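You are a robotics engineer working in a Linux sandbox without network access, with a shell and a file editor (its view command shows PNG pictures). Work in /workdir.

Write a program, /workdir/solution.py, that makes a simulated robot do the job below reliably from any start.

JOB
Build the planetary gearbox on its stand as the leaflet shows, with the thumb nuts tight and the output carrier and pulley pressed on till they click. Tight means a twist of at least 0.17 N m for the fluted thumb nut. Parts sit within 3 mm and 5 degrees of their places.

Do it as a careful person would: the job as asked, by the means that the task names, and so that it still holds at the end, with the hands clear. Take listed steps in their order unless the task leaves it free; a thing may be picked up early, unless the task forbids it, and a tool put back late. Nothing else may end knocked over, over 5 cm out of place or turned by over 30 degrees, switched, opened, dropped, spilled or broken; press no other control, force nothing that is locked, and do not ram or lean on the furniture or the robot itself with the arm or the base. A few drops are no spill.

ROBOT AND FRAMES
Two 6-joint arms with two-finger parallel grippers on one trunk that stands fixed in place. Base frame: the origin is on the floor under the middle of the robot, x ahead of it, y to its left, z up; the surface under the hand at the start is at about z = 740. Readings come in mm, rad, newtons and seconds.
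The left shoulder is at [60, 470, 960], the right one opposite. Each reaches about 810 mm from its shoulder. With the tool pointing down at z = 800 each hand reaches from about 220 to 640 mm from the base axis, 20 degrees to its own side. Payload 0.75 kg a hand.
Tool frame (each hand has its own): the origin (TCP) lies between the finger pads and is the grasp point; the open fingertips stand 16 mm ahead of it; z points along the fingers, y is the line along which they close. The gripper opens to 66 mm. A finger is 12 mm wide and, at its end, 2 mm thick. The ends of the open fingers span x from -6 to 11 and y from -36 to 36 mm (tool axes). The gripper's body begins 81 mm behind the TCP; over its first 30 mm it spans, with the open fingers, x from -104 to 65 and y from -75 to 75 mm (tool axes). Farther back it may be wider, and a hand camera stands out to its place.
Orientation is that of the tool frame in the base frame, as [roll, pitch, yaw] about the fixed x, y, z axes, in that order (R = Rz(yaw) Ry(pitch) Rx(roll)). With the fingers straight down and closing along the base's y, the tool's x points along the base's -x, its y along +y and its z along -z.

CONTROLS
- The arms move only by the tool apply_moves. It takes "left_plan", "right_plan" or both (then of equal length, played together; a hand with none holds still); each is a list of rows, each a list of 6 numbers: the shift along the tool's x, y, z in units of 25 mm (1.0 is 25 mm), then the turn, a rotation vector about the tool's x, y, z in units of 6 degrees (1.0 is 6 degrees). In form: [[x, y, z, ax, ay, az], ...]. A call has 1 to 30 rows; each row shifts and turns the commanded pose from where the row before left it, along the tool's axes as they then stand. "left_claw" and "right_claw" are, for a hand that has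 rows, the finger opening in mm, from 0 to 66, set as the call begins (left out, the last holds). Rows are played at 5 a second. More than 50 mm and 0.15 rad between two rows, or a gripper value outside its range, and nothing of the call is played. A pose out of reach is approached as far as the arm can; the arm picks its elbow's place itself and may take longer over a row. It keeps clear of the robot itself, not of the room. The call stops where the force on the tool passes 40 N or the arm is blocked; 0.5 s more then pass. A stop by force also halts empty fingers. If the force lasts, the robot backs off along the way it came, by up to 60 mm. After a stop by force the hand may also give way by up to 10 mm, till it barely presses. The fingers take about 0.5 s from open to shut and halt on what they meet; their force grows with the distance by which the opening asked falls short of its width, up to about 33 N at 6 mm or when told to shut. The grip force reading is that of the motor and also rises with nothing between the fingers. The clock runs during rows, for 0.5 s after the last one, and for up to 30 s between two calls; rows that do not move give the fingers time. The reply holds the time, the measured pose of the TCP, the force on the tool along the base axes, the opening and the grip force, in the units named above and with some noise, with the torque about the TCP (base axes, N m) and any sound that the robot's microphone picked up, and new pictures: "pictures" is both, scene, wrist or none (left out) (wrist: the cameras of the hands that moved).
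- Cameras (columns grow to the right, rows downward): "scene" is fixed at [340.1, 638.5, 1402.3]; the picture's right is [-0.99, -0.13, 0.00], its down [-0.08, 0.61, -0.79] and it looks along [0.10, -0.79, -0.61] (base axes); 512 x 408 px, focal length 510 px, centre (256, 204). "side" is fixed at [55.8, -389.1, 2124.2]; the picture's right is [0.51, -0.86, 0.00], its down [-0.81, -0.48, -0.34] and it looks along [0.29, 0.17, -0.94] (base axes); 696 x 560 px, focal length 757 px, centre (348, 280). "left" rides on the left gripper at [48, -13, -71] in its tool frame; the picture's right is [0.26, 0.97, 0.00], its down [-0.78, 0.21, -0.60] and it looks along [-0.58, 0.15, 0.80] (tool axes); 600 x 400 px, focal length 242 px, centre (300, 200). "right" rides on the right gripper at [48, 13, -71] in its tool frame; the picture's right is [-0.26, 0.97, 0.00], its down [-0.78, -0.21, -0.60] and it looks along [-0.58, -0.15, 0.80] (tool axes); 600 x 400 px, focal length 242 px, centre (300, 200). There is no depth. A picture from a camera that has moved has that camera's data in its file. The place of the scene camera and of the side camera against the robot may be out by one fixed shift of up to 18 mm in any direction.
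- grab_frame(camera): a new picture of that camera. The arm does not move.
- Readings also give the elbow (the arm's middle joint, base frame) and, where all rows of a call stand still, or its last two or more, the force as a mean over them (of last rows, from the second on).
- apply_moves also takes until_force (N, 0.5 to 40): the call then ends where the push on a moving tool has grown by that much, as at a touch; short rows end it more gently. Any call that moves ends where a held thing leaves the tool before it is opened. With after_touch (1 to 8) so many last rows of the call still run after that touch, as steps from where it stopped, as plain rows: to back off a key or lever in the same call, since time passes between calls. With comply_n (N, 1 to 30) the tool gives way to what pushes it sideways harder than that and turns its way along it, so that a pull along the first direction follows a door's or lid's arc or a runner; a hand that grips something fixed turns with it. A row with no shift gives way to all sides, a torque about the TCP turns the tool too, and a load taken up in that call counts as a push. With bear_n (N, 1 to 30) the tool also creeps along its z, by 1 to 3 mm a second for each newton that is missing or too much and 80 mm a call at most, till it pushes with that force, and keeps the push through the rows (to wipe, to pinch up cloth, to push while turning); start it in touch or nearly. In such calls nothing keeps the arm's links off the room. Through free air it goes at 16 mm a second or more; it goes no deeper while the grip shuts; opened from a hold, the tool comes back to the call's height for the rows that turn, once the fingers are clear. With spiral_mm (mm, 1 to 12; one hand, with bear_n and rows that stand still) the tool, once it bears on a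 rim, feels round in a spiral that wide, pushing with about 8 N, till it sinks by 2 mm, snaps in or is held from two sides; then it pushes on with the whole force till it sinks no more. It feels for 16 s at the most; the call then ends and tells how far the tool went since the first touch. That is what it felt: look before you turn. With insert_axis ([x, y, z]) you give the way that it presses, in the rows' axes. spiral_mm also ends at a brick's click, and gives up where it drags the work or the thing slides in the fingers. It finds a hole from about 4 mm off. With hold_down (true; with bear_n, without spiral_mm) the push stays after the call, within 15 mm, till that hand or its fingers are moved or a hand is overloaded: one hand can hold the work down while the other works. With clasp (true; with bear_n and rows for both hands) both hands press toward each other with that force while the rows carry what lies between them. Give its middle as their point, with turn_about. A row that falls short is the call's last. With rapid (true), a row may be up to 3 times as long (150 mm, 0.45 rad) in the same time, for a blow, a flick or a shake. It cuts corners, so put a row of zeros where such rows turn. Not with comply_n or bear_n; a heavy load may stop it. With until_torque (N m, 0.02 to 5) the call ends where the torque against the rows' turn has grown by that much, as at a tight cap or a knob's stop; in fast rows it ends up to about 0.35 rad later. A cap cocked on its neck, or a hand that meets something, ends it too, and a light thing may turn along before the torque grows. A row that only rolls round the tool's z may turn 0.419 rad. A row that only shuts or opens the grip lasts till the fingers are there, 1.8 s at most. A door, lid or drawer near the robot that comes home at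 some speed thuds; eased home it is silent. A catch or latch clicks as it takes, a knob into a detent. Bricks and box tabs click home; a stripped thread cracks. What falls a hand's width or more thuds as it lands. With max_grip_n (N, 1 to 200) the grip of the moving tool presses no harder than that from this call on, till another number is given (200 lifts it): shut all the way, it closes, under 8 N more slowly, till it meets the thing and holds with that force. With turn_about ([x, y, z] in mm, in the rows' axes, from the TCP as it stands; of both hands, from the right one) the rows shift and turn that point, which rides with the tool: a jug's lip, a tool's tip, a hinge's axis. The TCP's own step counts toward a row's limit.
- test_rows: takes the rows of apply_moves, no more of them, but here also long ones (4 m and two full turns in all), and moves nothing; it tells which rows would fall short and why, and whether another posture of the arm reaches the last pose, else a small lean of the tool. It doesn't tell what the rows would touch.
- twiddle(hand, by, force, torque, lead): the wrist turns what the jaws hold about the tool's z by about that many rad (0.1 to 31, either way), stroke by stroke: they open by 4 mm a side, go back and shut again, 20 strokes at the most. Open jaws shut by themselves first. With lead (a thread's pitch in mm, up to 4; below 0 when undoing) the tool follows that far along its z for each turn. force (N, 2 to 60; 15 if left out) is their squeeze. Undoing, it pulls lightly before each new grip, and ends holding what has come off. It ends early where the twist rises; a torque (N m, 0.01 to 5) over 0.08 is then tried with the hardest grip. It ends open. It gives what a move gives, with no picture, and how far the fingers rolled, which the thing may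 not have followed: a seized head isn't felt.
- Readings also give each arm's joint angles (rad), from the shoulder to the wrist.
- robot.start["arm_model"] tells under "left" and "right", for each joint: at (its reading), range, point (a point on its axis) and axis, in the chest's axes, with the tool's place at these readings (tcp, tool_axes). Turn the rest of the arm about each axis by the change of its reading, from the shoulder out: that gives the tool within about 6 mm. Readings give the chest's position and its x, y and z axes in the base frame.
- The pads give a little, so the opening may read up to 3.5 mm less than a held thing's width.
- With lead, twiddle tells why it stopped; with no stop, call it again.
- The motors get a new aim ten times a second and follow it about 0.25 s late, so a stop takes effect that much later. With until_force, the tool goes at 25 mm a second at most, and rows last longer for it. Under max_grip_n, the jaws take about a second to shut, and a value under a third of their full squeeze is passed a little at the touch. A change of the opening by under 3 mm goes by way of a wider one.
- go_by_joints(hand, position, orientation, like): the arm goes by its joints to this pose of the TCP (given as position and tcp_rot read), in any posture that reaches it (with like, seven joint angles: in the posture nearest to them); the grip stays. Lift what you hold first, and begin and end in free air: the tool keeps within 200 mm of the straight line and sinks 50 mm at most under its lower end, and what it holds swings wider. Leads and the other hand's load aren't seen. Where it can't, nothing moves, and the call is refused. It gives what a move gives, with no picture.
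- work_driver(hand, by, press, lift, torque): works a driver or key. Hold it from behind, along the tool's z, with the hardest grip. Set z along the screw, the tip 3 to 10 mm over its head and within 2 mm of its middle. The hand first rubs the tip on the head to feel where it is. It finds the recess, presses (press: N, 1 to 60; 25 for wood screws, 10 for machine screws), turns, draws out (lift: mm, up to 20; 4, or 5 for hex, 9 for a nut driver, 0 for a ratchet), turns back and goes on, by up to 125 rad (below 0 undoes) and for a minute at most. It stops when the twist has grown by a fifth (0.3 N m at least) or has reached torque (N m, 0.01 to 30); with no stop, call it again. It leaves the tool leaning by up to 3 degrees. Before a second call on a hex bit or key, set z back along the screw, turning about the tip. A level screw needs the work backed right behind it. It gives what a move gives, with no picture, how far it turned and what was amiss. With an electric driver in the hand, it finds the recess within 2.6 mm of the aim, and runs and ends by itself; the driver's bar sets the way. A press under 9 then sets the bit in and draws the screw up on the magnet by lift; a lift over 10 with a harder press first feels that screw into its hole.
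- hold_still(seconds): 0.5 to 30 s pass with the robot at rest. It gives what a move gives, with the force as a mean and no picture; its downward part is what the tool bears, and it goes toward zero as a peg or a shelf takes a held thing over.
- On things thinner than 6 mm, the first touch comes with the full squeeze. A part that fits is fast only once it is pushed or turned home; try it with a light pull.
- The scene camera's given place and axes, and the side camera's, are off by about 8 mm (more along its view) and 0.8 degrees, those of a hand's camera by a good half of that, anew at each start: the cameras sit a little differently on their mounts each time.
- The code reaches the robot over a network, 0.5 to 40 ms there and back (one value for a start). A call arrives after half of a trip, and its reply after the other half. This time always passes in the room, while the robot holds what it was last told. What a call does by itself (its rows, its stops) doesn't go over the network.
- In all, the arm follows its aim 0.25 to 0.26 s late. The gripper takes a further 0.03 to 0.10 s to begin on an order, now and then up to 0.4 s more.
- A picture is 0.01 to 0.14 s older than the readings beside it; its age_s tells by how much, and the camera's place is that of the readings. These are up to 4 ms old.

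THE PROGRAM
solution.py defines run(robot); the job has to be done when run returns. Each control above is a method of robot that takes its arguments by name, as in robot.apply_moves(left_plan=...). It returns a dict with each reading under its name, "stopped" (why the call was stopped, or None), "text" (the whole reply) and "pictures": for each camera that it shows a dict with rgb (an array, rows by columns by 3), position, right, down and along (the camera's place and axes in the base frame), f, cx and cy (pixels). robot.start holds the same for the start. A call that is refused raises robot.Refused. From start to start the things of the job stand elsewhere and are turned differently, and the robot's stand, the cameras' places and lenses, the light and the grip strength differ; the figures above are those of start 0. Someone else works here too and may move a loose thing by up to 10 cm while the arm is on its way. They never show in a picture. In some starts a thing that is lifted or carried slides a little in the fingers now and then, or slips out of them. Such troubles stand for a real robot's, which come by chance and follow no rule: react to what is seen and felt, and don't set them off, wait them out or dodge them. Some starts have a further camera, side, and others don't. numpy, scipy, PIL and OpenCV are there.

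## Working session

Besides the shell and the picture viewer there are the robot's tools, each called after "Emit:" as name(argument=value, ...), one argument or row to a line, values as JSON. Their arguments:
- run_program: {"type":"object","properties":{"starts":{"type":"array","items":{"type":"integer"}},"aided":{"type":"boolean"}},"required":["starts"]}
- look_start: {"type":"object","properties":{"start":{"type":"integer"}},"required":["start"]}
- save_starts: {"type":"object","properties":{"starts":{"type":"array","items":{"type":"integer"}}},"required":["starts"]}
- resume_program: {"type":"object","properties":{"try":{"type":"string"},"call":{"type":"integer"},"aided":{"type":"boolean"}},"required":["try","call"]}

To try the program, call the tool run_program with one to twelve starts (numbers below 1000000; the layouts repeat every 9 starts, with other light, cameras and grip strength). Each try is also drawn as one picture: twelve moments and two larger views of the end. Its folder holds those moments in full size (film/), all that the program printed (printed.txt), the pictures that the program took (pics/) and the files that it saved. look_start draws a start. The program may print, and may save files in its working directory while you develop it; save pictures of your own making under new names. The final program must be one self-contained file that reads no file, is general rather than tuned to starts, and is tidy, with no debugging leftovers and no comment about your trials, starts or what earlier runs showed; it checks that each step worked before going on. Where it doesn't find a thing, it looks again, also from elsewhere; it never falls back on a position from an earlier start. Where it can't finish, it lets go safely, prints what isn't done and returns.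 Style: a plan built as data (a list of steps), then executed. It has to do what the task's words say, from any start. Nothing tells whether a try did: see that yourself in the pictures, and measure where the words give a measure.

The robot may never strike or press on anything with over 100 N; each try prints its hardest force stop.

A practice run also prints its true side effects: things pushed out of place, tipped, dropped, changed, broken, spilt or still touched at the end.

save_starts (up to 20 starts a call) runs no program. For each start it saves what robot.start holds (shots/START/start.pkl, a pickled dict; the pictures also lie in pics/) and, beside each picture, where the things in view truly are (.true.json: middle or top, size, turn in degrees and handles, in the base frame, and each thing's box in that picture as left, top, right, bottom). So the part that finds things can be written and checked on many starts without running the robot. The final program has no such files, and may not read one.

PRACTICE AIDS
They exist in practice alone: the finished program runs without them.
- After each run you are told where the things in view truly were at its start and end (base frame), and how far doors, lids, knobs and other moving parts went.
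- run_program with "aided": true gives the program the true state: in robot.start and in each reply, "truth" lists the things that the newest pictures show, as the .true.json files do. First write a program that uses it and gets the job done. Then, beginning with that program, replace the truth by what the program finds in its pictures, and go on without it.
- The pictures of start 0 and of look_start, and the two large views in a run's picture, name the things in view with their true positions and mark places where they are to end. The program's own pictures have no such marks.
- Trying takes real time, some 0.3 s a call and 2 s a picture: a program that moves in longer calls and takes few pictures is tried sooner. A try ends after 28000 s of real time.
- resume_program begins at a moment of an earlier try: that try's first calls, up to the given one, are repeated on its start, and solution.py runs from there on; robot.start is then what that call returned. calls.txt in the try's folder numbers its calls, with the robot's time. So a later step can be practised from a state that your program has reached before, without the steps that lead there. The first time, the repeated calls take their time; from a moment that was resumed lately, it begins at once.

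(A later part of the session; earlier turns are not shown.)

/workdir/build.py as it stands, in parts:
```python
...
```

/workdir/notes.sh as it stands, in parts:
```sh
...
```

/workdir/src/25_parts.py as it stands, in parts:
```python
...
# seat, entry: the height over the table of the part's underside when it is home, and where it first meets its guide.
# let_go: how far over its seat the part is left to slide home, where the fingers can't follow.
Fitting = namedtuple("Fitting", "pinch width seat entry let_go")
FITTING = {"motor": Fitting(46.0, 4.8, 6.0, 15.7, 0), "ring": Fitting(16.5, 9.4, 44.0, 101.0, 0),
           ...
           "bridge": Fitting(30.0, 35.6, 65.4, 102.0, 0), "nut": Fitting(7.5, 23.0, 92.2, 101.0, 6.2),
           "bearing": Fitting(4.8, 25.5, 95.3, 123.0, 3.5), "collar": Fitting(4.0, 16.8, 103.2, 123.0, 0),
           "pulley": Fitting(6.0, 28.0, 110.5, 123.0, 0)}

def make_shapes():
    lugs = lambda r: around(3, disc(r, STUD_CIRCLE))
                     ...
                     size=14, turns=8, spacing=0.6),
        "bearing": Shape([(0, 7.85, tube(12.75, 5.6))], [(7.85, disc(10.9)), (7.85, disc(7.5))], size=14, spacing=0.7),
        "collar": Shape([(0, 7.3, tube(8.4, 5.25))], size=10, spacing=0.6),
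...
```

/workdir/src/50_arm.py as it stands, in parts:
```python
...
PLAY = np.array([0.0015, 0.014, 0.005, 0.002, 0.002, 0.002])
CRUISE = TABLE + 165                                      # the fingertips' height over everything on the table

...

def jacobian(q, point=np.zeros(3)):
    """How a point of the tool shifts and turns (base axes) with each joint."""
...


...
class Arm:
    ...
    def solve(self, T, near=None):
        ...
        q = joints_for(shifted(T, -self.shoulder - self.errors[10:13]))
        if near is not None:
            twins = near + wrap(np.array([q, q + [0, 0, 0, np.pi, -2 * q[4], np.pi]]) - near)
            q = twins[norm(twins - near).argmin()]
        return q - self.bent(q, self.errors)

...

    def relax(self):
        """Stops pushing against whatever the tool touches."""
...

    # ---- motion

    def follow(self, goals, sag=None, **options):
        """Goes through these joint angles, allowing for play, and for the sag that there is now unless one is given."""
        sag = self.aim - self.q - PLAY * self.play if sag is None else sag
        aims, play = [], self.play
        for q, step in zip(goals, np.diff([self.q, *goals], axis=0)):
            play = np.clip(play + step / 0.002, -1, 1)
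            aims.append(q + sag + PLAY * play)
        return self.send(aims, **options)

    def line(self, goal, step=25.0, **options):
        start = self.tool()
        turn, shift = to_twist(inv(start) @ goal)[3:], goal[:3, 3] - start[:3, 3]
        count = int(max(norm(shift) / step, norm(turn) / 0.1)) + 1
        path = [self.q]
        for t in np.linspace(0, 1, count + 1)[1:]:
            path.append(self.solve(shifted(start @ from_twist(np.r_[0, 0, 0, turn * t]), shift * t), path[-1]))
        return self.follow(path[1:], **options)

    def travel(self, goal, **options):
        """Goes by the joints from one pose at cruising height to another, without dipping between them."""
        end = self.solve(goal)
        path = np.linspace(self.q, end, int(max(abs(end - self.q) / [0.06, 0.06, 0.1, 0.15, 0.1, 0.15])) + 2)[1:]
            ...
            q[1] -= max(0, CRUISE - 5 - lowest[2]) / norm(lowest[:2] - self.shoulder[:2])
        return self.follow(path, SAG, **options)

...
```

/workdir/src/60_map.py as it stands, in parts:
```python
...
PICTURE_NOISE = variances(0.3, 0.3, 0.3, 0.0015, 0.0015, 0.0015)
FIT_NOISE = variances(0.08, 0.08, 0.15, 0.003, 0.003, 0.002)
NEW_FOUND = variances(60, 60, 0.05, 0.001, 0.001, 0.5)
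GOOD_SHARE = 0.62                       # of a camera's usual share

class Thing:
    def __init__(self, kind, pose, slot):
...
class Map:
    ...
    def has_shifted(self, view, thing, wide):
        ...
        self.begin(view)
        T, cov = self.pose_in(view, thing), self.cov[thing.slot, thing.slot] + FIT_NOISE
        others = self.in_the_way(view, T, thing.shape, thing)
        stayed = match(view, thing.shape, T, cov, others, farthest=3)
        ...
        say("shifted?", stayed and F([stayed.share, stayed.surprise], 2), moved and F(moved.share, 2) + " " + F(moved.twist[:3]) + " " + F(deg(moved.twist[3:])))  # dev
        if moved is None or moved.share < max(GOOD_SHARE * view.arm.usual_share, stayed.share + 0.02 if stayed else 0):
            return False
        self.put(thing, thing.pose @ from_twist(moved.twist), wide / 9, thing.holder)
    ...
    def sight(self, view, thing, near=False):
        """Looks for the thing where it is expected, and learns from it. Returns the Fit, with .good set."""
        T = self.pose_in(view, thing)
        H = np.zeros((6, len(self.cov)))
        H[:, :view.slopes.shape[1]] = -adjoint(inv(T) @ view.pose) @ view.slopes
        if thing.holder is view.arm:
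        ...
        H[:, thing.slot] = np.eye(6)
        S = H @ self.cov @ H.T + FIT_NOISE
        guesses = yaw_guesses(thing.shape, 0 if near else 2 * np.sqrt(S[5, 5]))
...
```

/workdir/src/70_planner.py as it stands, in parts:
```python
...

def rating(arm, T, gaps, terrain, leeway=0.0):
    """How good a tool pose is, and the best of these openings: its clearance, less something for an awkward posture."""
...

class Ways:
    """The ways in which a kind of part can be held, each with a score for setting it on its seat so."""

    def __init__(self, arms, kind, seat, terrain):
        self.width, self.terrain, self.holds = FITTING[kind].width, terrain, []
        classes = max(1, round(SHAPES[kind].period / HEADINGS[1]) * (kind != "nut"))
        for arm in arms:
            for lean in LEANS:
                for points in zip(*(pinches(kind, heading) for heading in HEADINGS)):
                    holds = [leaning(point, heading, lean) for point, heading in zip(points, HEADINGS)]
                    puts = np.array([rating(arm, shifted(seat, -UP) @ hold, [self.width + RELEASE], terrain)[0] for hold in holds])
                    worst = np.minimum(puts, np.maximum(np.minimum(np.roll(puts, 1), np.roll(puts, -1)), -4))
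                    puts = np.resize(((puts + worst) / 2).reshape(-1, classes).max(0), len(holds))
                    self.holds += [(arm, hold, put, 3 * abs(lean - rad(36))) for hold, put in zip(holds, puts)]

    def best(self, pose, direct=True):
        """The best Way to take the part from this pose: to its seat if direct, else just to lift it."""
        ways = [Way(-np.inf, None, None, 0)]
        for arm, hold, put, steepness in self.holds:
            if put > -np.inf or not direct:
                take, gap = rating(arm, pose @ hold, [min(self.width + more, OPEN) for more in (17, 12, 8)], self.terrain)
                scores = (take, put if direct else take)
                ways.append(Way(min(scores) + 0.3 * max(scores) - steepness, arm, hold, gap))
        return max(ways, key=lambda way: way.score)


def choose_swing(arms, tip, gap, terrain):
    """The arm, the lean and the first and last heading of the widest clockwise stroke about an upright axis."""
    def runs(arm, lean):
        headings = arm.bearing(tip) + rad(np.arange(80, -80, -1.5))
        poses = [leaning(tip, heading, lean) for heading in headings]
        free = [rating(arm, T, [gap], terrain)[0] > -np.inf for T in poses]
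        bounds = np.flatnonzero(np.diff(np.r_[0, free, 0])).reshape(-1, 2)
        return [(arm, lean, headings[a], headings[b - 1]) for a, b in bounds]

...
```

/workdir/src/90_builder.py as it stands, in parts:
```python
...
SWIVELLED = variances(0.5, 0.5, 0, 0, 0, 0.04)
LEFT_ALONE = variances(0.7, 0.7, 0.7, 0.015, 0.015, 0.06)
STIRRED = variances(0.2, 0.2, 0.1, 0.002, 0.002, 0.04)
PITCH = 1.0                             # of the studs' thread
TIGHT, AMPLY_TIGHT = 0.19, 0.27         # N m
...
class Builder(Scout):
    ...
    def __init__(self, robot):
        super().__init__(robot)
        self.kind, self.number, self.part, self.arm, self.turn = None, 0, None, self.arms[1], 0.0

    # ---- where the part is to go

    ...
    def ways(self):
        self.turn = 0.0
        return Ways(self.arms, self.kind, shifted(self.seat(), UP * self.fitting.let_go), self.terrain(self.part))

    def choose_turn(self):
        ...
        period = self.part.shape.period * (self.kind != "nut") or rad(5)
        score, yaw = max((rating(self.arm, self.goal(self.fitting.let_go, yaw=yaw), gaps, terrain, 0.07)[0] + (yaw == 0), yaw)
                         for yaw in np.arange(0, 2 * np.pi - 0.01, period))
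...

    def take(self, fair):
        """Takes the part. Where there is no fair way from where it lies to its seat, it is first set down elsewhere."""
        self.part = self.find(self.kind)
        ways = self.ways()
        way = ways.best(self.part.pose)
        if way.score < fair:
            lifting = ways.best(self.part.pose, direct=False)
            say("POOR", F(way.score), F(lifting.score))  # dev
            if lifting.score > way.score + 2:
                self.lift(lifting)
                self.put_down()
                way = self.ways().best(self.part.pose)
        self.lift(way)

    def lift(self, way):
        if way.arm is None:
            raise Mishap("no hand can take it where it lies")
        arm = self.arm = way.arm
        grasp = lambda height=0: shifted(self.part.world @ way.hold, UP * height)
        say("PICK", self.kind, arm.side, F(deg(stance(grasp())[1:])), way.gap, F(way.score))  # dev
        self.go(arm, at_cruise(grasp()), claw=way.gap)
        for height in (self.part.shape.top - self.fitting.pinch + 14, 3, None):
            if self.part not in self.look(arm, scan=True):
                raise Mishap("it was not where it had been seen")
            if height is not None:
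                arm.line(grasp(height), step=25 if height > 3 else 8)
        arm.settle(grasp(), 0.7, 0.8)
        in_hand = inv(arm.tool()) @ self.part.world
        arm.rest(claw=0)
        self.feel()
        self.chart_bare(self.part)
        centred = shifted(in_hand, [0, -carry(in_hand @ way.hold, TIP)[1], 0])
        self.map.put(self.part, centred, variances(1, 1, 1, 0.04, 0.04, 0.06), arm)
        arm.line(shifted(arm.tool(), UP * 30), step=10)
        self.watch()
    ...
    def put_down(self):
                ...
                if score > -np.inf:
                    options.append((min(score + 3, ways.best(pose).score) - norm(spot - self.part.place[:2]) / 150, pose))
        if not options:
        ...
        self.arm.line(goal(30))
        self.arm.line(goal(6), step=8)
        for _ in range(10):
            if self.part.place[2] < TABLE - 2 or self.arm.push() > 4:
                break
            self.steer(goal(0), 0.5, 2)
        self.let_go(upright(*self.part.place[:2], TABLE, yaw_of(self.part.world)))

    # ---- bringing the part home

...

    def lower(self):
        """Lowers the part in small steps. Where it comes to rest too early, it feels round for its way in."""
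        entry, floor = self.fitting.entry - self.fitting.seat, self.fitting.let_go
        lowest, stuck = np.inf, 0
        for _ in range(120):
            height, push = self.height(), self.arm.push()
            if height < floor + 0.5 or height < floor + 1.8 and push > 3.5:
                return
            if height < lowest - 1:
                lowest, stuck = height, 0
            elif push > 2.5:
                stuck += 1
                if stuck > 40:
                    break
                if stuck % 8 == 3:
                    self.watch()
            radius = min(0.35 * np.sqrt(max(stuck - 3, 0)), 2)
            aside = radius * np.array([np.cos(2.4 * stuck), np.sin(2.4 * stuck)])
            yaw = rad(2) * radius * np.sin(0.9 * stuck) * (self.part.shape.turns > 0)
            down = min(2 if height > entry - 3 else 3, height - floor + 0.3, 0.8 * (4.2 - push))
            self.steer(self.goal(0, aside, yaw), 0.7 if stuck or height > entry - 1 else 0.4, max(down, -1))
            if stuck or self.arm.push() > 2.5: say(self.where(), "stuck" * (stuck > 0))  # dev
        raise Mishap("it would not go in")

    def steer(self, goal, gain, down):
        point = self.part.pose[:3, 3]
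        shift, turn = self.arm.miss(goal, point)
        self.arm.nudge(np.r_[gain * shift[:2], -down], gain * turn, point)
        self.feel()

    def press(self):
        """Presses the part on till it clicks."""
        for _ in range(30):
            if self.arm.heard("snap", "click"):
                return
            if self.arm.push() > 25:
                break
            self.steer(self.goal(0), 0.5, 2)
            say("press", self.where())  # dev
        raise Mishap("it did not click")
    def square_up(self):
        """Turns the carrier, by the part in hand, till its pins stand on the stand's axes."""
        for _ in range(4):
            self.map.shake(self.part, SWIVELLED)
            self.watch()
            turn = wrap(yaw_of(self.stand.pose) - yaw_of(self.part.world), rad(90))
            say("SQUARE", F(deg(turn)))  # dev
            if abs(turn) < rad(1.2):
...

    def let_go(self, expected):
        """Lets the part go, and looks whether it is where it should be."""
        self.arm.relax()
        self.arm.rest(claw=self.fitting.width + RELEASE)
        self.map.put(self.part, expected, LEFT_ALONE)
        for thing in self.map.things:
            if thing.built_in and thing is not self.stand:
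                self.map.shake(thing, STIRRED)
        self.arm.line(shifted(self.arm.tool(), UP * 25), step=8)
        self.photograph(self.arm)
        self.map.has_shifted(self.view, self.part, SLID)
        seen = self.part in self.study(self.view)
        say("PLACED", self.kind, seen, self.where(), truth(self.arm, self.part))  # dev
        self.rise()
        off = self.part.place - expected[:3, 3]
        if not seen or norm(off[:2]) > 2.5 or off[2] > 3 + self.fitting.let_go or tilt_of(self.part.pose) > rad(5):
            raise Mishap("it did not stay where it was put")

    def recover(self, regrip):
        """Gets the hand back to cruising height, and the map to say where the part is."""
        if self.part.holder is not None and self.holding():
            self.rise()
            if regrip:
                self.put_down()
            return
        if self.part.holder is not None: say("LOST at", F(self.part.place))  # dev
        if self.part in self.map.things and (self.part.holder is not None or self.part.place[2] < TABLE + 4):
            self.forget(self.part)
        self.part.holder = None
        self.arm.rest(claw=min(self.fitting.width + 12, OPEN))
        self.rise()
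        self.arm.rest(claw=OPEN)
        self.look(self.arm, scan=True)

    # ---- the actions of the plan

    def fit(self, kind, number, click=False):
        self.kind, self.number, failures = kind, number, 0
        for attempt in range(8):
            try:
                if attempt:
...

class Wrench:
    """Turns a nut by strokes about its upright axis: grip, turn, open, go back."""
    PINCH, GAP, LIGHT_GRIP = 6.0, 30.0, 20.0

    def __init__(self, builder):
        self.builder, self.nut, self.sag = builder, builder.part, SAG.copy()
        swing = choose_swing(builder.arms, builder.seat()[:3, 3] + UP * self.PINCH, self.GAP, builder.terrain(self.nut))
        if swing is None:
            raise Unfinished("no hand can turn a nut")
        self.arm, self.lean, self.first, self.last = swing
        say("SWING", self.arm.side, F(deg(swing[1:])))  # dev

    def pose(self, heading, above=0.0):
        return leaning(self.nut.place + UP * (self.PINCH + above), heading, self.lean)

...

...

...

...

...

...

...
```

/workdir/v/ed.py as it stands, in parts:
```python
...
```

```bash
cd /workdir && cp -r src v/src_031 && cat > v/e1.py <<'EOF'
exec(open('/workdir/v/ed.py').read())
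f='src/50_arm.py'
sub(f,'''def jacobian(q''','''def nearest_twin(q, near):
    """Of the two wrist postures that give the same pose, the one nearer to a given one."""
    twins = near + wrap(np.array([q, q + [0, 0, 0, np.pi, -2 * q[4], np.pi]]) - near)
    return twins[norm(twins - near).argmin()]


def jacobian(q''')
between(f,'''        if near is not None:
            twins''','''        return q - self.bent''','''        q = q if near is None else nearest_twin(q, near)
''')
between(f,'    def relax(self):','    def line(self','''    # ---- motion

    def lag(self):
        """The shift and turn (base axes) by which the tool trails its aim, beyond the usual sag and play."""
        aimed, got = chain(self.aim - SAG - PLAY * self.play)[0], chain(self.q)[0]
        return np.r_[aimed[:3, 3] - got[:3, 3], to_twist(aimed @ inv(got))[3:]]

    def follow(self, goals, lag=None, **options):
        """Goes through these joint angles, allowing for play, and for the lag that there is now unless one is given."""
        ahead, aims, play = from_twist(self.lag() if lag is None else lag), [], self.play
        for q, step in zip(goals, np.diff([self.q, *goals], axis=0)):
            play = np.clip(play + step / 0.002, -1, 1)
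            if lag is not NO_LAG:
                T = chain(q)[0]
                q = nearest_twin(joints_for(frame(T[:3, 3] + ahead[:3, 3], ahead[:3, :3] @ T[:3, :3])), q)
            aims.append(q + SAG + PLAY * play)
        return self.send(aims, **options)

    def relax(self, lag):
        """Stops pushing against whatever the tool touches, given the lag that it had in free air."""
        self.follow([self.q] * 2, lag)

''')
sub(f,'return self.follow(path, SAG, **options)','return self.follow(path, NO_LAG, **options)')
sub(f,'CRUISE = TABLE','NO_LAG = np.zeros(6)\nCRUISE = TABLE')

f='src/60_map.py'
sub(f,'''class Thing:''','''def fit_noise(view, shape, T):
    """How far a fit may be out for all its edges. Bright parts look a little larger, and so nearer, than they are."""
    depth = np.r_[carry(inv(T), view.pose[:3, 3]) * 0.3 / shape.radius, 0, 0, 0]
    return variances(0.08, 0.08, 0.15, 0.003, 0.003, 0.002) + np.outer(depth, depth)


class Thing:''')
sub(f,'FIT_NOISE = variances(0.08, 0.08, 0.15, 0.003, 0.003, 0.002)\n','')
sub(f,'''        T, cov = self.pose_in(view, thing), self.cov[thing.slot, thing.slot] + FIT_NOISE
''','''        T = self.pose_in(view, thing)
        cov = self.cov[thing.slot, thing.slot] + fit_noise(view, thing.shape, T)
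''')
sub(f,'H.T + FIT_NOISE','H.T + fit_noise(view, thing.shape, T)')
sub(f,'''        if moved is None or moved.share < max(GOOD_SHARE * view.arm.usual_share, stayed.share + 0.02 if stayed else 0):
''','''        to_beat = 0 if stayed is None else stayed.share * (1.2 if stayed.surprise < 3 else 1)
        if moved is None or moved.share < max(GOOD_SHARE * view.arm.usual_share, to_beat):
''')

f='src/70_planner.py'
sub(f,'''def rating(''','''def overlooking(T, radius):
    """The pose at cruising height from which the camera sees a thing at T's tip, just ahead of the fingers."""
    tip, heading, lean = stance(T)
    back = (CRUISE - tip[2]) * np.tan(lean - rad(29)) + min(radius, 25)
    return shifted(at_cruise(T), rot_z(heading) @ [-back, 0, 0])


def rating(''')
between(f,'class Ways:','def choose_swing','''class Ways:
    """The ways in which a kind of part can be held, each with a score for setting it on its seat so."""

    def __init__(self, arms, kind, seat, terrain):
        self.kind, self.width, self.terrain, self.holds = kind, FITTING[kind].width, terrain, []
        classes = max(1, round(SHAPES[kind].period / HEADINGS[1]) * (kind != "nut"))
        for arm in arms:
            for lean in LEANS:
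                for points in zip(*(pinches(kind, heading) for heading in HEADINGS)):
                    holds = [leaning(point, heading, lean) for point, heading in zip(points, HEADINGS)]
                    puts = np.array([self.rate(arm, shifted(seat, -UP) @ hold, [RELEASE], terrain)[0] for hold in holds])
                    worst = np.minimum(puts, np.maximum(np.minimum(np.roll(puts, 1), np.roll(puts, -1)), -4))
                    puts = np.resize(((puts + worst) / 2).reshape(-1, classes).max(0), len(holds))
                    self.holds += [(arm, hold, put, 3 * abs(lean - rad(36))) for hold, put in zip(holds, puts)]
        self.attainable = max(put + 3 - steepness for _, _, put, steepness in self.holds)

    def rate(self, arm, T, spares, terrain):
        """A rating with the fingers so much wider than the part. The shoulder can't bear the motor far out."""
        score, gap = rating(arm, T, [min(self.width + spare, OPEN) for spare in spares], terrain)
        reach = norm((carry(T, -HAND * UP) - arm.shoulder)[:2])
        return score - (self.kind == "motor") * max(reach - 550, 0) / 3, gap

    def best(self, pose, terrain, direct=True):
        """The best Way to take the part from this pose: to its seat if direct, else just to lift it."""
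        ways = [Way(-np.inf, None, None, 0)]
        for arm, hold, put, steepness in self.holds:
            if put > -np.inf or not direct:
                take, gap = self.rate(arm, pose @ hold, (17, 12, 8), terrain)
                scores = (take, put if direct else take)
                ways.append(Way(min(scores) + 0.3 * max(scores) - steepness, arm, hold, gap))
        return max(ways, key=lambda way: way.score)


''')

f='src/25_parts.py'
sub(f,'"bearing": Fitting(4.8, 25.5, 95.3, 123.0, 3.5)','"bearing": Fitting(5.5, 25.5, 95.3, 123.0, 1.0)')
sub(f,'tube(12.75, 5.6))], [(7.85, disc(10.9)), (7.85, disc(7.5))]','tube(12.9, 5.45))], [(7.85, disc(10.7)), (7.85, disc(7.65))]')

f='src/90_builder.py'
sub(f,'LEFT_ALONE = variances(0.7, 0.7, 0.7,','LEFT_ALONE = variances(0.7, 0.7, 2.0,')
sub(f,'''None, 0, None, self.arms[1], 0.0
''','''None, 0, None, self.arms[1], 0.0
        self.free_lag = np.zeros(6)     # the arm's, when it last went down through free air
''')
between(f,'    def take(self, fair):','        arm.settle(grasp(), 0.7, 0.8)','''    def take(self, fair):
        """Takes the part. Where there is no fair way from where it lies to its seat, it is first set down elsewhere."""
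        self.part = self.find(self.kind)
        ways, terrain = self.ways(), self.terrain()
        way = ways.best(self.part.pose, terrain)
        if way.score < min(fair, ways.attainable - 2):
            lifting = ways.best(self.part.pose, terrain, direct=False)
            say("POOR", F(way.score), F(lifting.score), F(ways.attainable))  # dev
            if lifting.score > way.score + 2:
                self.lift(lifting)
                self.put_down()
                way = ways.best(self.part.pose, self.terrain())
        self.lift(way)

    def make_sure(self):
        if self.part not in self.look(self.arm, scan=True):
            raise Mishap("it was not where it had been seen")

    def lift(self, way):
        if way.arm is None:
            raise Mishap("no hand can take it where it lies")
        arm = self.arm = way.arm
        grasp = lambda height=0: shifted(self.part.world @ way.hold, UP * height)
        say("PICK", self.kind, arm.side, F(deg(stance(grasp())[1:])), way.gap, F(way.score))  # dev
        self.go(arm, overlooking(grasp(), self.part.shape.radius), claw=way.gap)
        self.make_sure()
        arm.travel(at_cruise(grasp()))
        above = self.part.shape.top - self.fitting.pinch + 14
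        arm.line(grasp(above))
        self.make_sure()
        arm.settle(grasp(above), 2, 8, tries=3)
        arm.line(grasp(3), step=8)
        self.make_sure()
''')
sub(f,'ways.best(pose).score)','ways.best(pose, ways.terrain).score)')
between(f,'''        for _ in range(10):
            if self.part.place[2] < TABLE - 2''','    # ---- bringing','''        for _ in range(10):
            if self.part.place[2] < TABLE - 2 or self.arm.push() > 4:
                break
            self.steer(goal(0), 0.5, 2, free=self.part.place[2] > TABLE + 2)
        self.let_go(upright(*self.part.place[:2], TABLE, yaw_of(self.part.world)))

''')
sub(f,'''        self.arm.line(goal(6), step=8)
''','''        self.arm.line(goal(7), step=8)
        self.free_lag = self.arm.lag()
''')
between(f,'    def lower(self):','    def press(self):','''    def lower(self):
        """Lowers the part in small steps. Where it comes to rest too early, it feels round for its way in."""
        entry, floor = self.fitting.entry - self.fitting.seat, self.fitting.let_go
        lowest, stuck, self.free_lag = np.inf, 0, self.arm.lag()
        for _ in range(120):
            height, push = self.height(), self.arm.push()
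            near_enough = 3.2 if stuck > 4 else 1.8 if push > 3.5 else 0.5
            if height < floor + min(near_enough, 0.6 * (entry - floor)) or self.clicked():
                return
            if height < lowest - 1:
                lowest, stuck = height, 0
            elif push > 2.5:
                stuck += 1
                if stuck > 40:
                    break
                if stuck % 8 == 3:
                    self.watch()
            radius = min(0.35 * np.sqrt(max(stuck - 3, 0)), 2)
            aside = radius * np.array([np.cos(2.4 * stuck), np.sin(2.4 * stuck)])
            yaw = rad(2) * radius * np.sin(0.9 * stuck) * (self.part.shape.turns > 0)
            down = min(2 if height > entry - 3 else 3, height - floor + 0.3, 0.8 * (4.2 - push))
            self.steer(self.goal(0, aside, yaw), 0.7 if stuck or height > entry - 1 else 0.4, max(down, -1), height > entry + 1)
            if stuck or self.arm.push() > 2.5: say(self.where(), "stuck" * (stuck > 0))  # dev
        raise Mishap("it would not go in")

    def steer(self, goal, gain, down, free=False):
        """One step down, and some of the way toward the goal's place and turn."""
        point = self.part.pose[:3, 3]
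        shift, turn = self.arm.miss(goal, point)
        self.arm.nudge(np.r_[gain * shift[:2], -down], gain * turn, point)
        if free and abs(self.arm.push()) < 2.5:
            self.free_lag = self.arm.lag()
        if not self.clicked():
            self.feel()

    def clicked(self):
        return self.kind in SNAP_ON and self.arm.heard("snap", "click")

''')
sub(f,'''            if self.arm.heard("snap", "click"):
                return''','''            if self.clicked():
                return''')
sub(f,'PITCH = 1.0','SNAP_ON = ("output", "pulley")\nPITCH = 1.0')
sub(f,'''            self.map.shake(self.part, SWIVELLED)
            self.watch()
''','''            self.map.shake(self.part, SWIVELLED)
            if self.part not in self.look(self.arm):
                return
''')
sub(f,'''        """Turns the carrier, by the part in hand, till its pins stand on the stand's axes."""
''','''        """Turns the carrier, by the part in hand, till its pins stand on the stand's axes."""
        self.arm.relax(self.free_lag)
''')
between(f,'    def let_go(self','class Wrench','''    def let_go(self, expected):
        """Lets the part go, and looks at it from close by and from farther off. Tells whether it is where it should be."""
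        self.arm.relax(self.free_lag)
        self.arm.rest(claw=self.fitting.width + RELEASE)
        self.map.put(self.part, expected, LEFT_ALONE)
        for thing in self.map.things:
            if thing.built_in and thing is not self.stand:
                self.map.shake(thing, STIRRED)
        left_at = self.arm.tool()
        self.arm.line(shifted(left_at, UP * 25), step=8)
        self.photograph(self.arm)
        self.map.has_shifted(self.view, self.part, SLID)
        seen = self.part in self.study(self.view)
        say("near", self.kind, seen, self.where())  # dev
        self.rise()
        self.arm.travel(overlooking(shifted(left_at, rot_z(stance(left_at)[1]) @ [-30, 0, 0]), 25))
        seen |= self.part in self.look(self.arm)
        say("PLACED", self.kind, seen, self.where(), truth(self.arm, self.part))  # dev
        off = self.part.place - expected[:3, 3]
        return seen and norm(off[:2]) < 2.5 and off[2] < 2.8 and tilt_of(self.part.pose) < rad(5)

    def resting_place(self):
        """Where the part comes to rest when it is let go on its guide."""
        return shifted(self.seat(), UP * self.fitting.let_go * (self.kind == "nut"))

    def recover(self, regrip):
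        """Gets the hand back to cruising height, and the map to say where the part is."""
        if self.part.holder is not None and self.holding():
            self.rise()
            if regrip:
                self.put_down()
            return
        if self.part.holder is not None: say("LOST at", F(self.part.place))  # dev
        if self.part in self.map.things and (self.part.holder is not None or self.part.place[2] < TABLE + 4):
            self.forget(self.part)
        self.part.holder = None
        self.arm.rest(claw=min(self.fitting.width + 12, OPEN))
        self.rise()
        self.arm.rest(claw=OPEN)
        self.look(self.arm, scan=True)

    def slipped_home(self):
        """Whether the part has left the fingers over its guide, and has slid home."""
        return (self.part.holder is not None and not self.holding() and norm((self.part.place - self.seat()[:3, 3])[:2]) < 6
                and self.let_go(self.resting_place()))

    def bring_home(self):
        self.arm.sounds.clear()
        self.hover()
        self.lower()
        if self.kind in SNAP_ON:
            self.press()
        if self.kind in ("carrier", "output"):
            self.square_up()
        if not self.let_go(self.resting_place()) and not self.clicked():
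            raise Mishap("it did not stay where it was put")

    # ---- the actions of the plan

    def fit(self, kind, number):
        """Takes a part and sets it on its seat. A part that snaps on is pressed till it clicks."""
        self.kind, self.number, failures = kind, number, 0
        for attempt in range(8):
            try:
                if attempt:
                    self.recover(regrip=failures > 1)
                if self.part is None or self.part.holder is None:
                    failures = 0
                    self.take(fair=5.5 - attempt)
                    mark(self, f"{kind}{number}_picked")  # dev
                self.bring_home()
                break
            except Mishap as mishap:
                reason, failures = mishap, failures + 1
                say("MISHAP", mishap); mark(self, f"{kind}{number}_mishap{attempt}")  # dev
                if kind not in SNAP_ON and self.slipped_home():
                    break
        else:
            raise Unfinished(f"the {kind}: {reason}")
        self.part.built_in = True

    def tighten(self, kind, number):
        """Screws down the nut that stands on this stud. If it comes off, it is put on again."""
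        self.kind, self.number, self.turn = kind, number, 0.0
        for attempt in range(3):
            if attempt:
                self.part.built_in = False
                self.forget(self.part)
                self.fit(kind, number)
            self.part = min(self.built(kind), key=lambda nut: norm(nut.place - self.seat()[:3, 3]))
            wrench = Wrench(self)
            self.arm = wrench.arm
            try:
                return wrench.screw_down()
            except Mishap as mishap:
                reason = mishap
                say("MISHAP", mishap); mark(self, f"{kind}{number}_off{attempt}")  # dev
            finally:
                self.arm.line(shifted(self.arm.tool(), UP * 25), step=8)
                self.rise()
        raise Unfinished(f"a nut: {reason}")


''')
between(f,'class Wrench','# ---------------------------------------------------------------- the plan','''class Wrench:
    """Turns a nut by strokes about its upright axis: grip, turn, open, go back."""
    PINCH, GAP, LIGHT_GRIP = 6.0, 30.0, 20.0

    def __init__(self, builder):
        self.builder, self.nut, self.lag = builder, builder.part, np.zeros(6)
        swing = choose_swing(builder.arms, builder.seat()[:3, 3] + UP * self.PINCH, self.GAP, builder.terrain(self.nut))
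        if swing is None:
            raise Unfinished("no hand can turn a nut")
        self.arm, self.lean, self.first, self.last = swing
        self.heading = self.middle = (self.first + self.last) / 2
        say("SWING", self.arm.side, F(deg(swing[1:])))  # dev

    def pose(self, heading, above=0.0):
        return leaning(self.nut.place + UP * (self.PINCH + above), heading, self.lean)

    def swing(self, heading, above=0.0, **options):
        """Turns the hand about the nut, to this heading."""
        headings = np.linspace(self.heading, heading, int(abs(heading - self.heading) / 0.1) + 2)[1:]
        self.arm.follow([self.arm.solve(self.pose(a, above)) for a in headings], self.lag, **options)
        self.heading = heading

    def height(self):
        return self.nut.place[2] - self.builder.seat()[2, 3]

    def look(self):
        if not any(self.nut in self.builder.look(self.arm) for _ in range(2)):
            raise Mishap("it has come off its stud")

    def approach(self):
        self.builder.go(self.arm, at_cruise(self.pose(self.middle)), claw=self.GAP + 6)
        self.builder.look(self.arm)
        self.arm.line(self.pose(self.middle, 24), step=10)
        self.builder.look(self.arm)
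        self.arm.settle(self.pose(self.middle, 24), 2, 8, tries=3)
        self.arm.line(self.pose(self.middle, 3), step=10)
        self.look()
        self.arm.settle(self.pose(self.middle), 1, 1)
        self.lag = self.arm.lag()

    def go_back(self, heading, within):
        self.swing(heading, claw=self.GAP)
        self.arm.settle(self.pose(heading), within, within, tries=4)
        self.lag += 0.6 * (self.arm.lag() - self.lag)

    def spin(self, angle, widest=np.pi, within=2.5):
        """Quick strokes with a grip so light that it slips once the nut is down. Then looks how far it has got."""
        stroke = min(self.first - self.last, widest)
        for _ in range(int(angle / stroke) + 1):
            self.go_back(self.middle + stroke / 2, within)
            self.swing(self.middle - stroke / 2, -0.7, claw=self.LIGHT_GRIP)
        self.arm.rest(claw=self.GAP)
        self.builder.map.shake(self.nut, variances(0.1, 0.1, 0.2 + PITCH * angle / (2 * np.pi), 0, 0, 0.4))
        self.nut.pose = shifted(self.nut.pose, -UP * np.clip(self.height(), 0, PITCH * angle / (2 * np.pi)) / 2)
        self.look()
        say("spun", F(self.height(), 2), truth(self.arm, self.nut))  # dev

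    def slow_stroke(self, claw, enough=np.inf):
        """Turns in small steps till the twist is enough. Returns the twists felt, each the mean of two steps."""
        self.go_back(self.first, within=1.0)
        self.arm.rest(claw=claw)
        felt, stroke = [], min(self.first - self.last, rad(45))
        for heading in np.linspace(self.first, self.first - stroke, int(stroke / rad(2.5)) + 2)[1:]:
            self.swing(heading)
            felt.append(self.arm.twist(self.nut.place))
            if len(felt) > 1 and np.mean(felt[-2:]) > enough:
                break
        self.arm.relax(self.lag)
        self.arm.rest(claw=self.GAP)
        say("slow", claw, F(felt, 2))  # dev
        return np.convolve(felt, [0.5, 0.5], "valid")

    def screw_down(self):
        """Starts the nut with short, exact strokes, runs it down and makes it tight."""
        self.approach()
        self.spin(rad(100), widest=rad(24), within=1.0)
        for _ in range(10):
            before = self.height()
            if before < 0.6:
                break
            self.spin(2 * np.pi * min(before - 0.3, 1.5) / PITCH)
            if self.height() > before - 0.1 and self.height() < 2:
                break
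        friction = np.median(self.slow_stroke(self.GAP))
        best, stalls = 0.0, 0
        for _ in range(14):
            twist = self.slow_stroke(0, friction + AMPLY_TIGHT).max() - friction
            best, stalls = max(best, twist), stalls + (twist > 0.12)
            if best > AMPLY_TIGHT or stalls >= 4 and best > TIGHT + 0.02:
                break
            if not stalls:
                self.spin(rad(90))
        say("TIGHT", F(best, 2), F(self.height(), 2))  # dev
        if best < TIGHT or self.height() > 2.5:
            raise Unfinished(f"a nut stands {self.height():.1f} mm high, with a twist of {best:.2f} N m")


''')
sub(f,'Step("press_on", "output")','Step("fit", "output")')
sub(f,'Step("press_on", "pulley")','Step("fit", "pulley")')
EOF
python3 v/e1.py && ./py build.py x/m.py runs/031_start6/state_nut2_tighten.pkl && ./py -c "import solution" ; cat runs/031_start6/calls.txt | head -3
```

```text
resume at call 1230
1 4.1 s apply_moves
2 8.0 s apply_moves
3 13.4 s apply_moves
```

Emit:
resume_program(
  try="031_start6",
  call=1230,
  aided=true,
)

```text
start 6: the program ran to its end; ended at 2272 s after 23 calls; force stops 0; side effects: none; picture: runs/032_start6/film.png
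truly, at the start (base frame, mm): sun gear middle [507.0, -106.0, 749.0], turned -104.0 degrees; bare stepper motor middle [463.0, 24.0, 771.0], turned -116.0 degrees; ring gear housing middle [689.0, 139.0, 751.0], turned -103.0 degrees; pinned planet carrier middle [455.0, 138.0, 755.0], turned -66.0 degrees; bearing bridge middle [675.0, -137.0, 758.0], turned -114.0 degrees; sealed bearing middle [703.0, -294.0, 744.0], turned -60.0 degrees; spacer collar middle [497.0, -250.0, 744.0], turned -55.0 degrees; planet gear middle [435.0, -224.0, 749.0], turned 85.0 degrees; planet gear middle [481.0, -296.0, 749.0], turned 166.0 degrees; planet gear middle [558.0, -169.0, 749.0], turned 29.0 degrees; planet gear middle [452.0, -134.0, 749.0], turned 103.0 degrees; output carrier middle [585.0, -305.0, 765.0], turned -60.0 degrees; belt pulley middle [408.0, -292.0, 748.0], turned -56.0 degrees; fluted thumb nut middle [758.0, -291.0, 748.0], turned -109.0 degrees; fluted thumb nut middle [671.0, -362.0, 748.0], turned -84.0 degrees; fluted thumb nut middle [572.0, -390.0, 748.0], turned -60.0 degrees
truly, at the end (base frame, mm): sun gear middle [585.0, -40.0, 804.0], turned 177.0 degrees; bare stepper motor middle [585.0, -40.0, 777.0], turned -90.0 degrees; ring gear housing middle [592.0, -40.0, 795.0], turned -90.0 degrees; pinned planet carrier middle [585.0, -40.0, 805.0], turned -90.0 degrees; bearing bridge middle [597.0, -39.0, 823.0], turned -90.0 degrees; sealed bearing middle [703.0, -294.0, 744.0], turned -60.0 degrees; spacer collar middle [497.0, -250.0, 744.0], turned -55.0 degrees; planet gear middle [585.0, -63.0, 804.0], turned 108.0 degrees; planet gear middle [561.0, -40.0, 804.0], turned -163.0 degrees; planet gear middle [609.0, -39.0, 804.0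], turned 17.0 degrees; planet gear middle [585.0, -15.0, 804.0], turned 167.0 degrees; output carrier middle [585.0, -40.0, 839.0], turned -90.0 degrees; belt pulley middle [408.0, -292.0, 748.0], turned -56.0 degrees; fluted thumb nut middle [635.0, -40.0, 839.0], turned -113.0 degrees; fluted thumb nut middle [560.0, 3.0, 839.0], turned -140.0 degrees; fluted thumb nut middle [560.0, -83.0, 839.0], turned -81.0 degrees
CRASH
```

```bash
cd /workdir && ./notes.sh 032 | cut -c1-200
```

```text
/workdir/runs/032_start6
[1230] MISHAP no hand can take it where it lies
[1230] MARK bearing0_mishap0
[1230] forget bearing 707.7 -297.8 739.9
[1233] look right sta:0.66/0.5 bri:0.58/1.8 rin:0.59/1.2 out:0.57/1.6 car:0.57/0.6 pla:0.62/0.7 pla:0.64/1.2 pla:0.66/1.2 nut:0.74/0.4 nut:0.62/1.7 nut:0.67/1.8 col:0.70/1.5 jit 0.0 0.2 -0.2
[1235] look right sta:0.77/0.2 bri:0.59/0.8 rin:0.55/0.5 pla:0.66/0.7 pul:0.61/1.3 col:0.66/0.6 jit -0.0 0.2 -0.2
[1235] found bearing 707.5 -298.0 740.0 8.3 0.6
[1235] MISHAP no hand can take it where it lies
[1235] MARK bearing0_mishap1
[1235] forget bearing 707.5 -298.0 740.0
[1238] look right sta:0.76/0.6 bri:0.64/0.5 rin:0.58/0.5 out:0.48/0.6 pla:0.68/0.6 pul:0.59/1.2 col:0.69/0.3 jit 0.1 0.1 -0.2
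[1238] found bearing 707.7 -297.8 740.0 -4.5 0.61
[1238] MISHAP no hand can take it where it lies
[1238] MARK bearing0_mishap2
[1238] forget bearing 707.7 -297.8 740.0
[1241] look right sta:0.76/0.3 bri:0.59/0.7 rin:0.59/0.5 out:0.49/0.5 pla:0.69/0.5 pul:0.57/1.3 col:0.68/0.8 jit -0.1 0.2 -0.2
[1241] found bearing 707.7 -297.9 740.0 -7.5 0.6
[1241] MISHAP no hand can take it where it lies
[1241] MARK bearing0_mishap3
[1241] forget bearing 707.7 -297.9 740.0
[1244] look right sta:0.74/0.3 bri:0.57/0.8 rin:0.56/0.4 pla:0.66/1.0 pul:0.56/0.9 col:0.68/0.6 jit -0.1 0.0 -0.1
[1244] found bearing 707.4 -298.1 740.0 2.0 0.58
[1244] MISHAP no hand can take it where it lies
[1244] MARK bearing0_mishap4
[1244] forget bearing 707.4 -298.1 740.0
[1247] look right sta:0.74/0.4 bri:0.56/0.8 rin:0.59/0.4 pla:0.67/0.9 pul:0.57/0.9 col:0.71/0.4 jit -0.0 -0.0 -0.1
[1247] found bearing 707.6 -297.9 740.0 2.6 0.6
[1247] MISHAP no hand can take it where it lies
[1247] MARK bearing0_mishap5
[1247] forget bearing 707.6 -297.9 740.0
[1250] look right sta:0.76/0.4 bri:0.65/0.7 rin:0.60/0.5 out:0.56/0.8 pla:0.66/0.5 pul:0.59/1.0 col:0.66/0.6 jit -0.0 0.1 -0.2
[1250] found bearing 707.6 -297.9 740.0 -2.5 0.59
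[1250] MISHAP no hand can take it where it lies
[1250] MARK bearing0_mishap6
[1250] forget bearing 707.6 -297.9 740.0
[1253] look right sta:0.76/0.4 bri:0.62/0.6 rin:0.58/0.4 out:0.50/0.8 pla:0.65/0.6 pul:0.57/0.8 col:0.66/1.2 jit -0.1 0.1 -0.1
[1253] found bearing 707.5 -297.9 740.0 17.6 0.6
[1253] MISHAP no hand can take it where it lies
[1253] MARK bearing0_mishap7
[1253] Traceback (most recent call last):
  File "solution.py", line 1841, in dev_run
    main(job)
    ~~~~^^^^^
  File "solution.py", line 1864, in main
    def main(job): steps(job)
                   ~~~~~^^^^^
  File "solution.py", line 1859, in steps
    getattr(job,s.action)(s.kind,s.number);job.step=n+1;mark(job,f'{s.kind}{s.number}_{s.action}')
    ~~~~~~~~~~~~~~~~~~~~~^^^^^^^^^^^^^^^^^
  File "solution.py", line 1672, in fit
    raise Unfinished(f"the {kind}: {reason}")
<run_path>.Unfinished: the bearing: no hand can take it where it lies
```

```bash
cd /workdir && cat > v/e2.py <<'EOF'
exec(open('/workdir/v/ed.py').read())
f='src/25_parts.py'
between(f,'Fitting = namedtuple','def make_shapes','''# leeway: by how much more it may seem to stand high, and yet be past the last edge that it can catch on.
Fitting = namedtuple("Fitting", "pinch width seat entry let_go leeway", defaults=[0.0, 3.2])
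FITTING = {"motor": Fitting(46.0, 4.8, 6.0, 15.7),
           "ring": Fitting(16.5, 9.4, 44.0, 101.0),
           "carrier": Fitting(20.0, 6.8, 49.1, 67.5),
           "sun": Fitting(14.5, 14.6, 54.3, 67.5, let_go=2.5),
           "planet": Fitting(14.5, 14.6, 54.3, 79.5, let_go=4.5),
           "output": Fitting(32.0, 9.9, 73.2, 79.5),
           "bridge": Fitting(30.0, 35.6, 65.4, 102.0),
           "nut": Fitting(7.5, 23.0, 92.2, 101.0, let_go=6.2, leeway=1.6),
           "bearing": Fitting(5.5, 25.5, 95.3, 123.0, let_go=2.5, leeway=1.6),
           "collar": Fitting(4.0, 16.8, 103.2, 123.0),
           "pulley": Fitting(6.0, 28.0, 110.5, 123.0)}


''')
f='src/90_builder.py'
sub(f,'min(near_enough, 0.6 * (entry - floor))','min(near_enough, self.fitting.leeway)')
EOF
python3 v/e2.py && cat > v/t1.py <<'EOF'
from dev import *
job,L=load_job('031_start6','nut2_tighten')
for k in('bearing','collar','pulley'):
    job.kind=k;job.part=job.find(k);t=time.time();w=job.ways();way=w.best(job.part.pose,job.terrain())
    print(k,w.attainable,way.score,way.gap,time.time()-t)
    job.map.put(job.part,job.seat(),LEFT_ALONE);job.part.built_in=True
EOF
./py v/t1.py
```

```text
bearing 0.1220383408953557 -0.15005552496596775 42.5 0.5637991428375244
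collar 10.653829975271698 10.913601029007303 33.8 1.0574910640716553
pulley 13.967538474256461 14.245196490064037 45.0 0.8111865520477295
```

```bash
cd /workdir && cat > v/e3.py <<'EOF'
exec(open('/workdir/v/ed.py').read())
f='src/25_parts.py'
sub(f,'''# let_go: how far over its seat the part is left to slide home, where the fingers can't follow.
''','''# clear: how far over its seat the fingers are still sure to be clear. let_go: from where it is left to slide home.
''')
sub(f,'"pinch width seat entry let_go leeway", defaults=[0.0, 3.2]','"pinch width seat entry clear let_go leeway", defaults=[0.0, 0.0, 3.2]')
sub(f,'let_go=2.5),','clear=2.5, let_go=2.5),')
sub(f,'let_go=4.5),','clear=4.5, let_go=4.5),')
sub(f,'let_go=6.2,','clear=6.2, let_go=6.2,')
sub(f,'let_go=2.5, leeway=1.6','clear=4.0, let_go=1.5, leeway=2.5')
f='src/90_builder.py'
sub(f,'shifted(self.seat(), UP * self.fitting.let_go), self.terrain','shifted(self.seat(), UP * self.fitting.clear), self.terrain')
sub(f,'self.goal(self.fitting.let_go, yaw=yaw)','self.goal(self.fitting.clear, yaw=yaw)')
EOF
python3 v/e3.py && ./py v/t1.py && ./py build.py x/m.py runs/031_start6/state_nut2_tighten.pkl
```

```text
bearing 13.967538474256461 12.849292531386212 42.5 0.6003286838531494
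collar 10.653829975271698 10.913601029007303 33.8 0.7744889259338379
pulley 13.967538474256461 14.245196490064037 45.0 0.7761185169219971
resume at call 1230
```

Emit:
resume_program(
  try="031_start6",
  call=1230,
  aided=true,
)

```text
start 6: the program ran to its end; ended at 2415 s after 153 calls; force stops 0; side effects: none; picture: runs/033_start6/film.png
truly, at the start (base frame, mm): sun gear middle [507.0, -106.0, 749.0], turned -104.0 degrees; bare stepper motor middle [463.0, 24.0, 771.0], turned -116.0 degrees; ring gear housing middle [689.0, 139.0, 751.0], turned -103.0 degrees; pinned planet carrier middle [455.0, 138.0, 755.0], turned -66.0 degrees; bearing bridge middle [675.0, -137.0, 758.0], turned -114.0 degrees; sealed bearing middle [703.0, -294.0, 744.0], turned -60.0 degrees; spacer collar middle [497.0, -250.0, 744.0], turned -55.0 degrees; planet gear middle [435.0, -224.0, 749.0], turned 85.0 degrees; planet gear middle [481.0, -296.0, 749.0], turned 166.0 degrees; planet gear middle [558.0, -169.0, 749.0], turned 29.0 degrees; planet gear middle [452.0, -134.0, 749.0], turned 103.0 degrees; output carrier middle [585.0, -305.0, 765.0], turned -60.0 degrees; belt pulley middle [408.0, -292.0, 748.0], turned -56.0 degrees; fluted thumb nut middle [758.0, -291.0, 748.0], turned -109.0 degrees; fluted thumb nut middle [671.0, -362.0, 748.0], turned -84.0 degrees; fluted thumb nut middle [572.0, -390.0, 748.0], turned -60.0 degrees
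truly, at the end (base frame, mm): bare stepper motor middle [585.0, -40.0, 777.0], turned -90.0 degrees; ring gear housing middle [592.0, -40.0, 795.0], turned -90.0 degrees; pinned planet carrier middle [585.0, -39.0, 805.0], turned -91.0 degrees; bearing bridge middle [597.0, -39.0, 823.0], turned -90.0 degrees; sealed bearing middle [585.0, -39.0, 839.0], turned -38.0 degrees; spacer collar middle [585.0, -39.0, 847.0], turned -35.0 degrees; planet gear middle [585.0, -63.0, 804.0], turned 105.0 degrees; planet gear middle [561.0, -39.0, 804.0], turned -165.0 degrees; planet gear middle [609.0, -40.0, 804.0], turned 15.0 degrees; planet gear middle [585.0, -15.0, 804.0], turned 166.0 degrees; output carrier middle [585.0, -39.0, 839.0], turned -91.0 degrees; belt pulley middle [585.0, -39.0, 860.0], turned -88.0 degrees; fluted thumb nut middle [635.0, -40.0, 839.0], turned -113.0 degrees; fluted thumb nut middle [560.0, 3.0, 839.0], turned -140.0 degrees; fluted thumb nut middle [560.0, -83.0, 839.0], turned -80.0 degrees; silicone spacer middle [510.0, 355.0, 749.0], turned -90.0 degrees
ALL DONE
```

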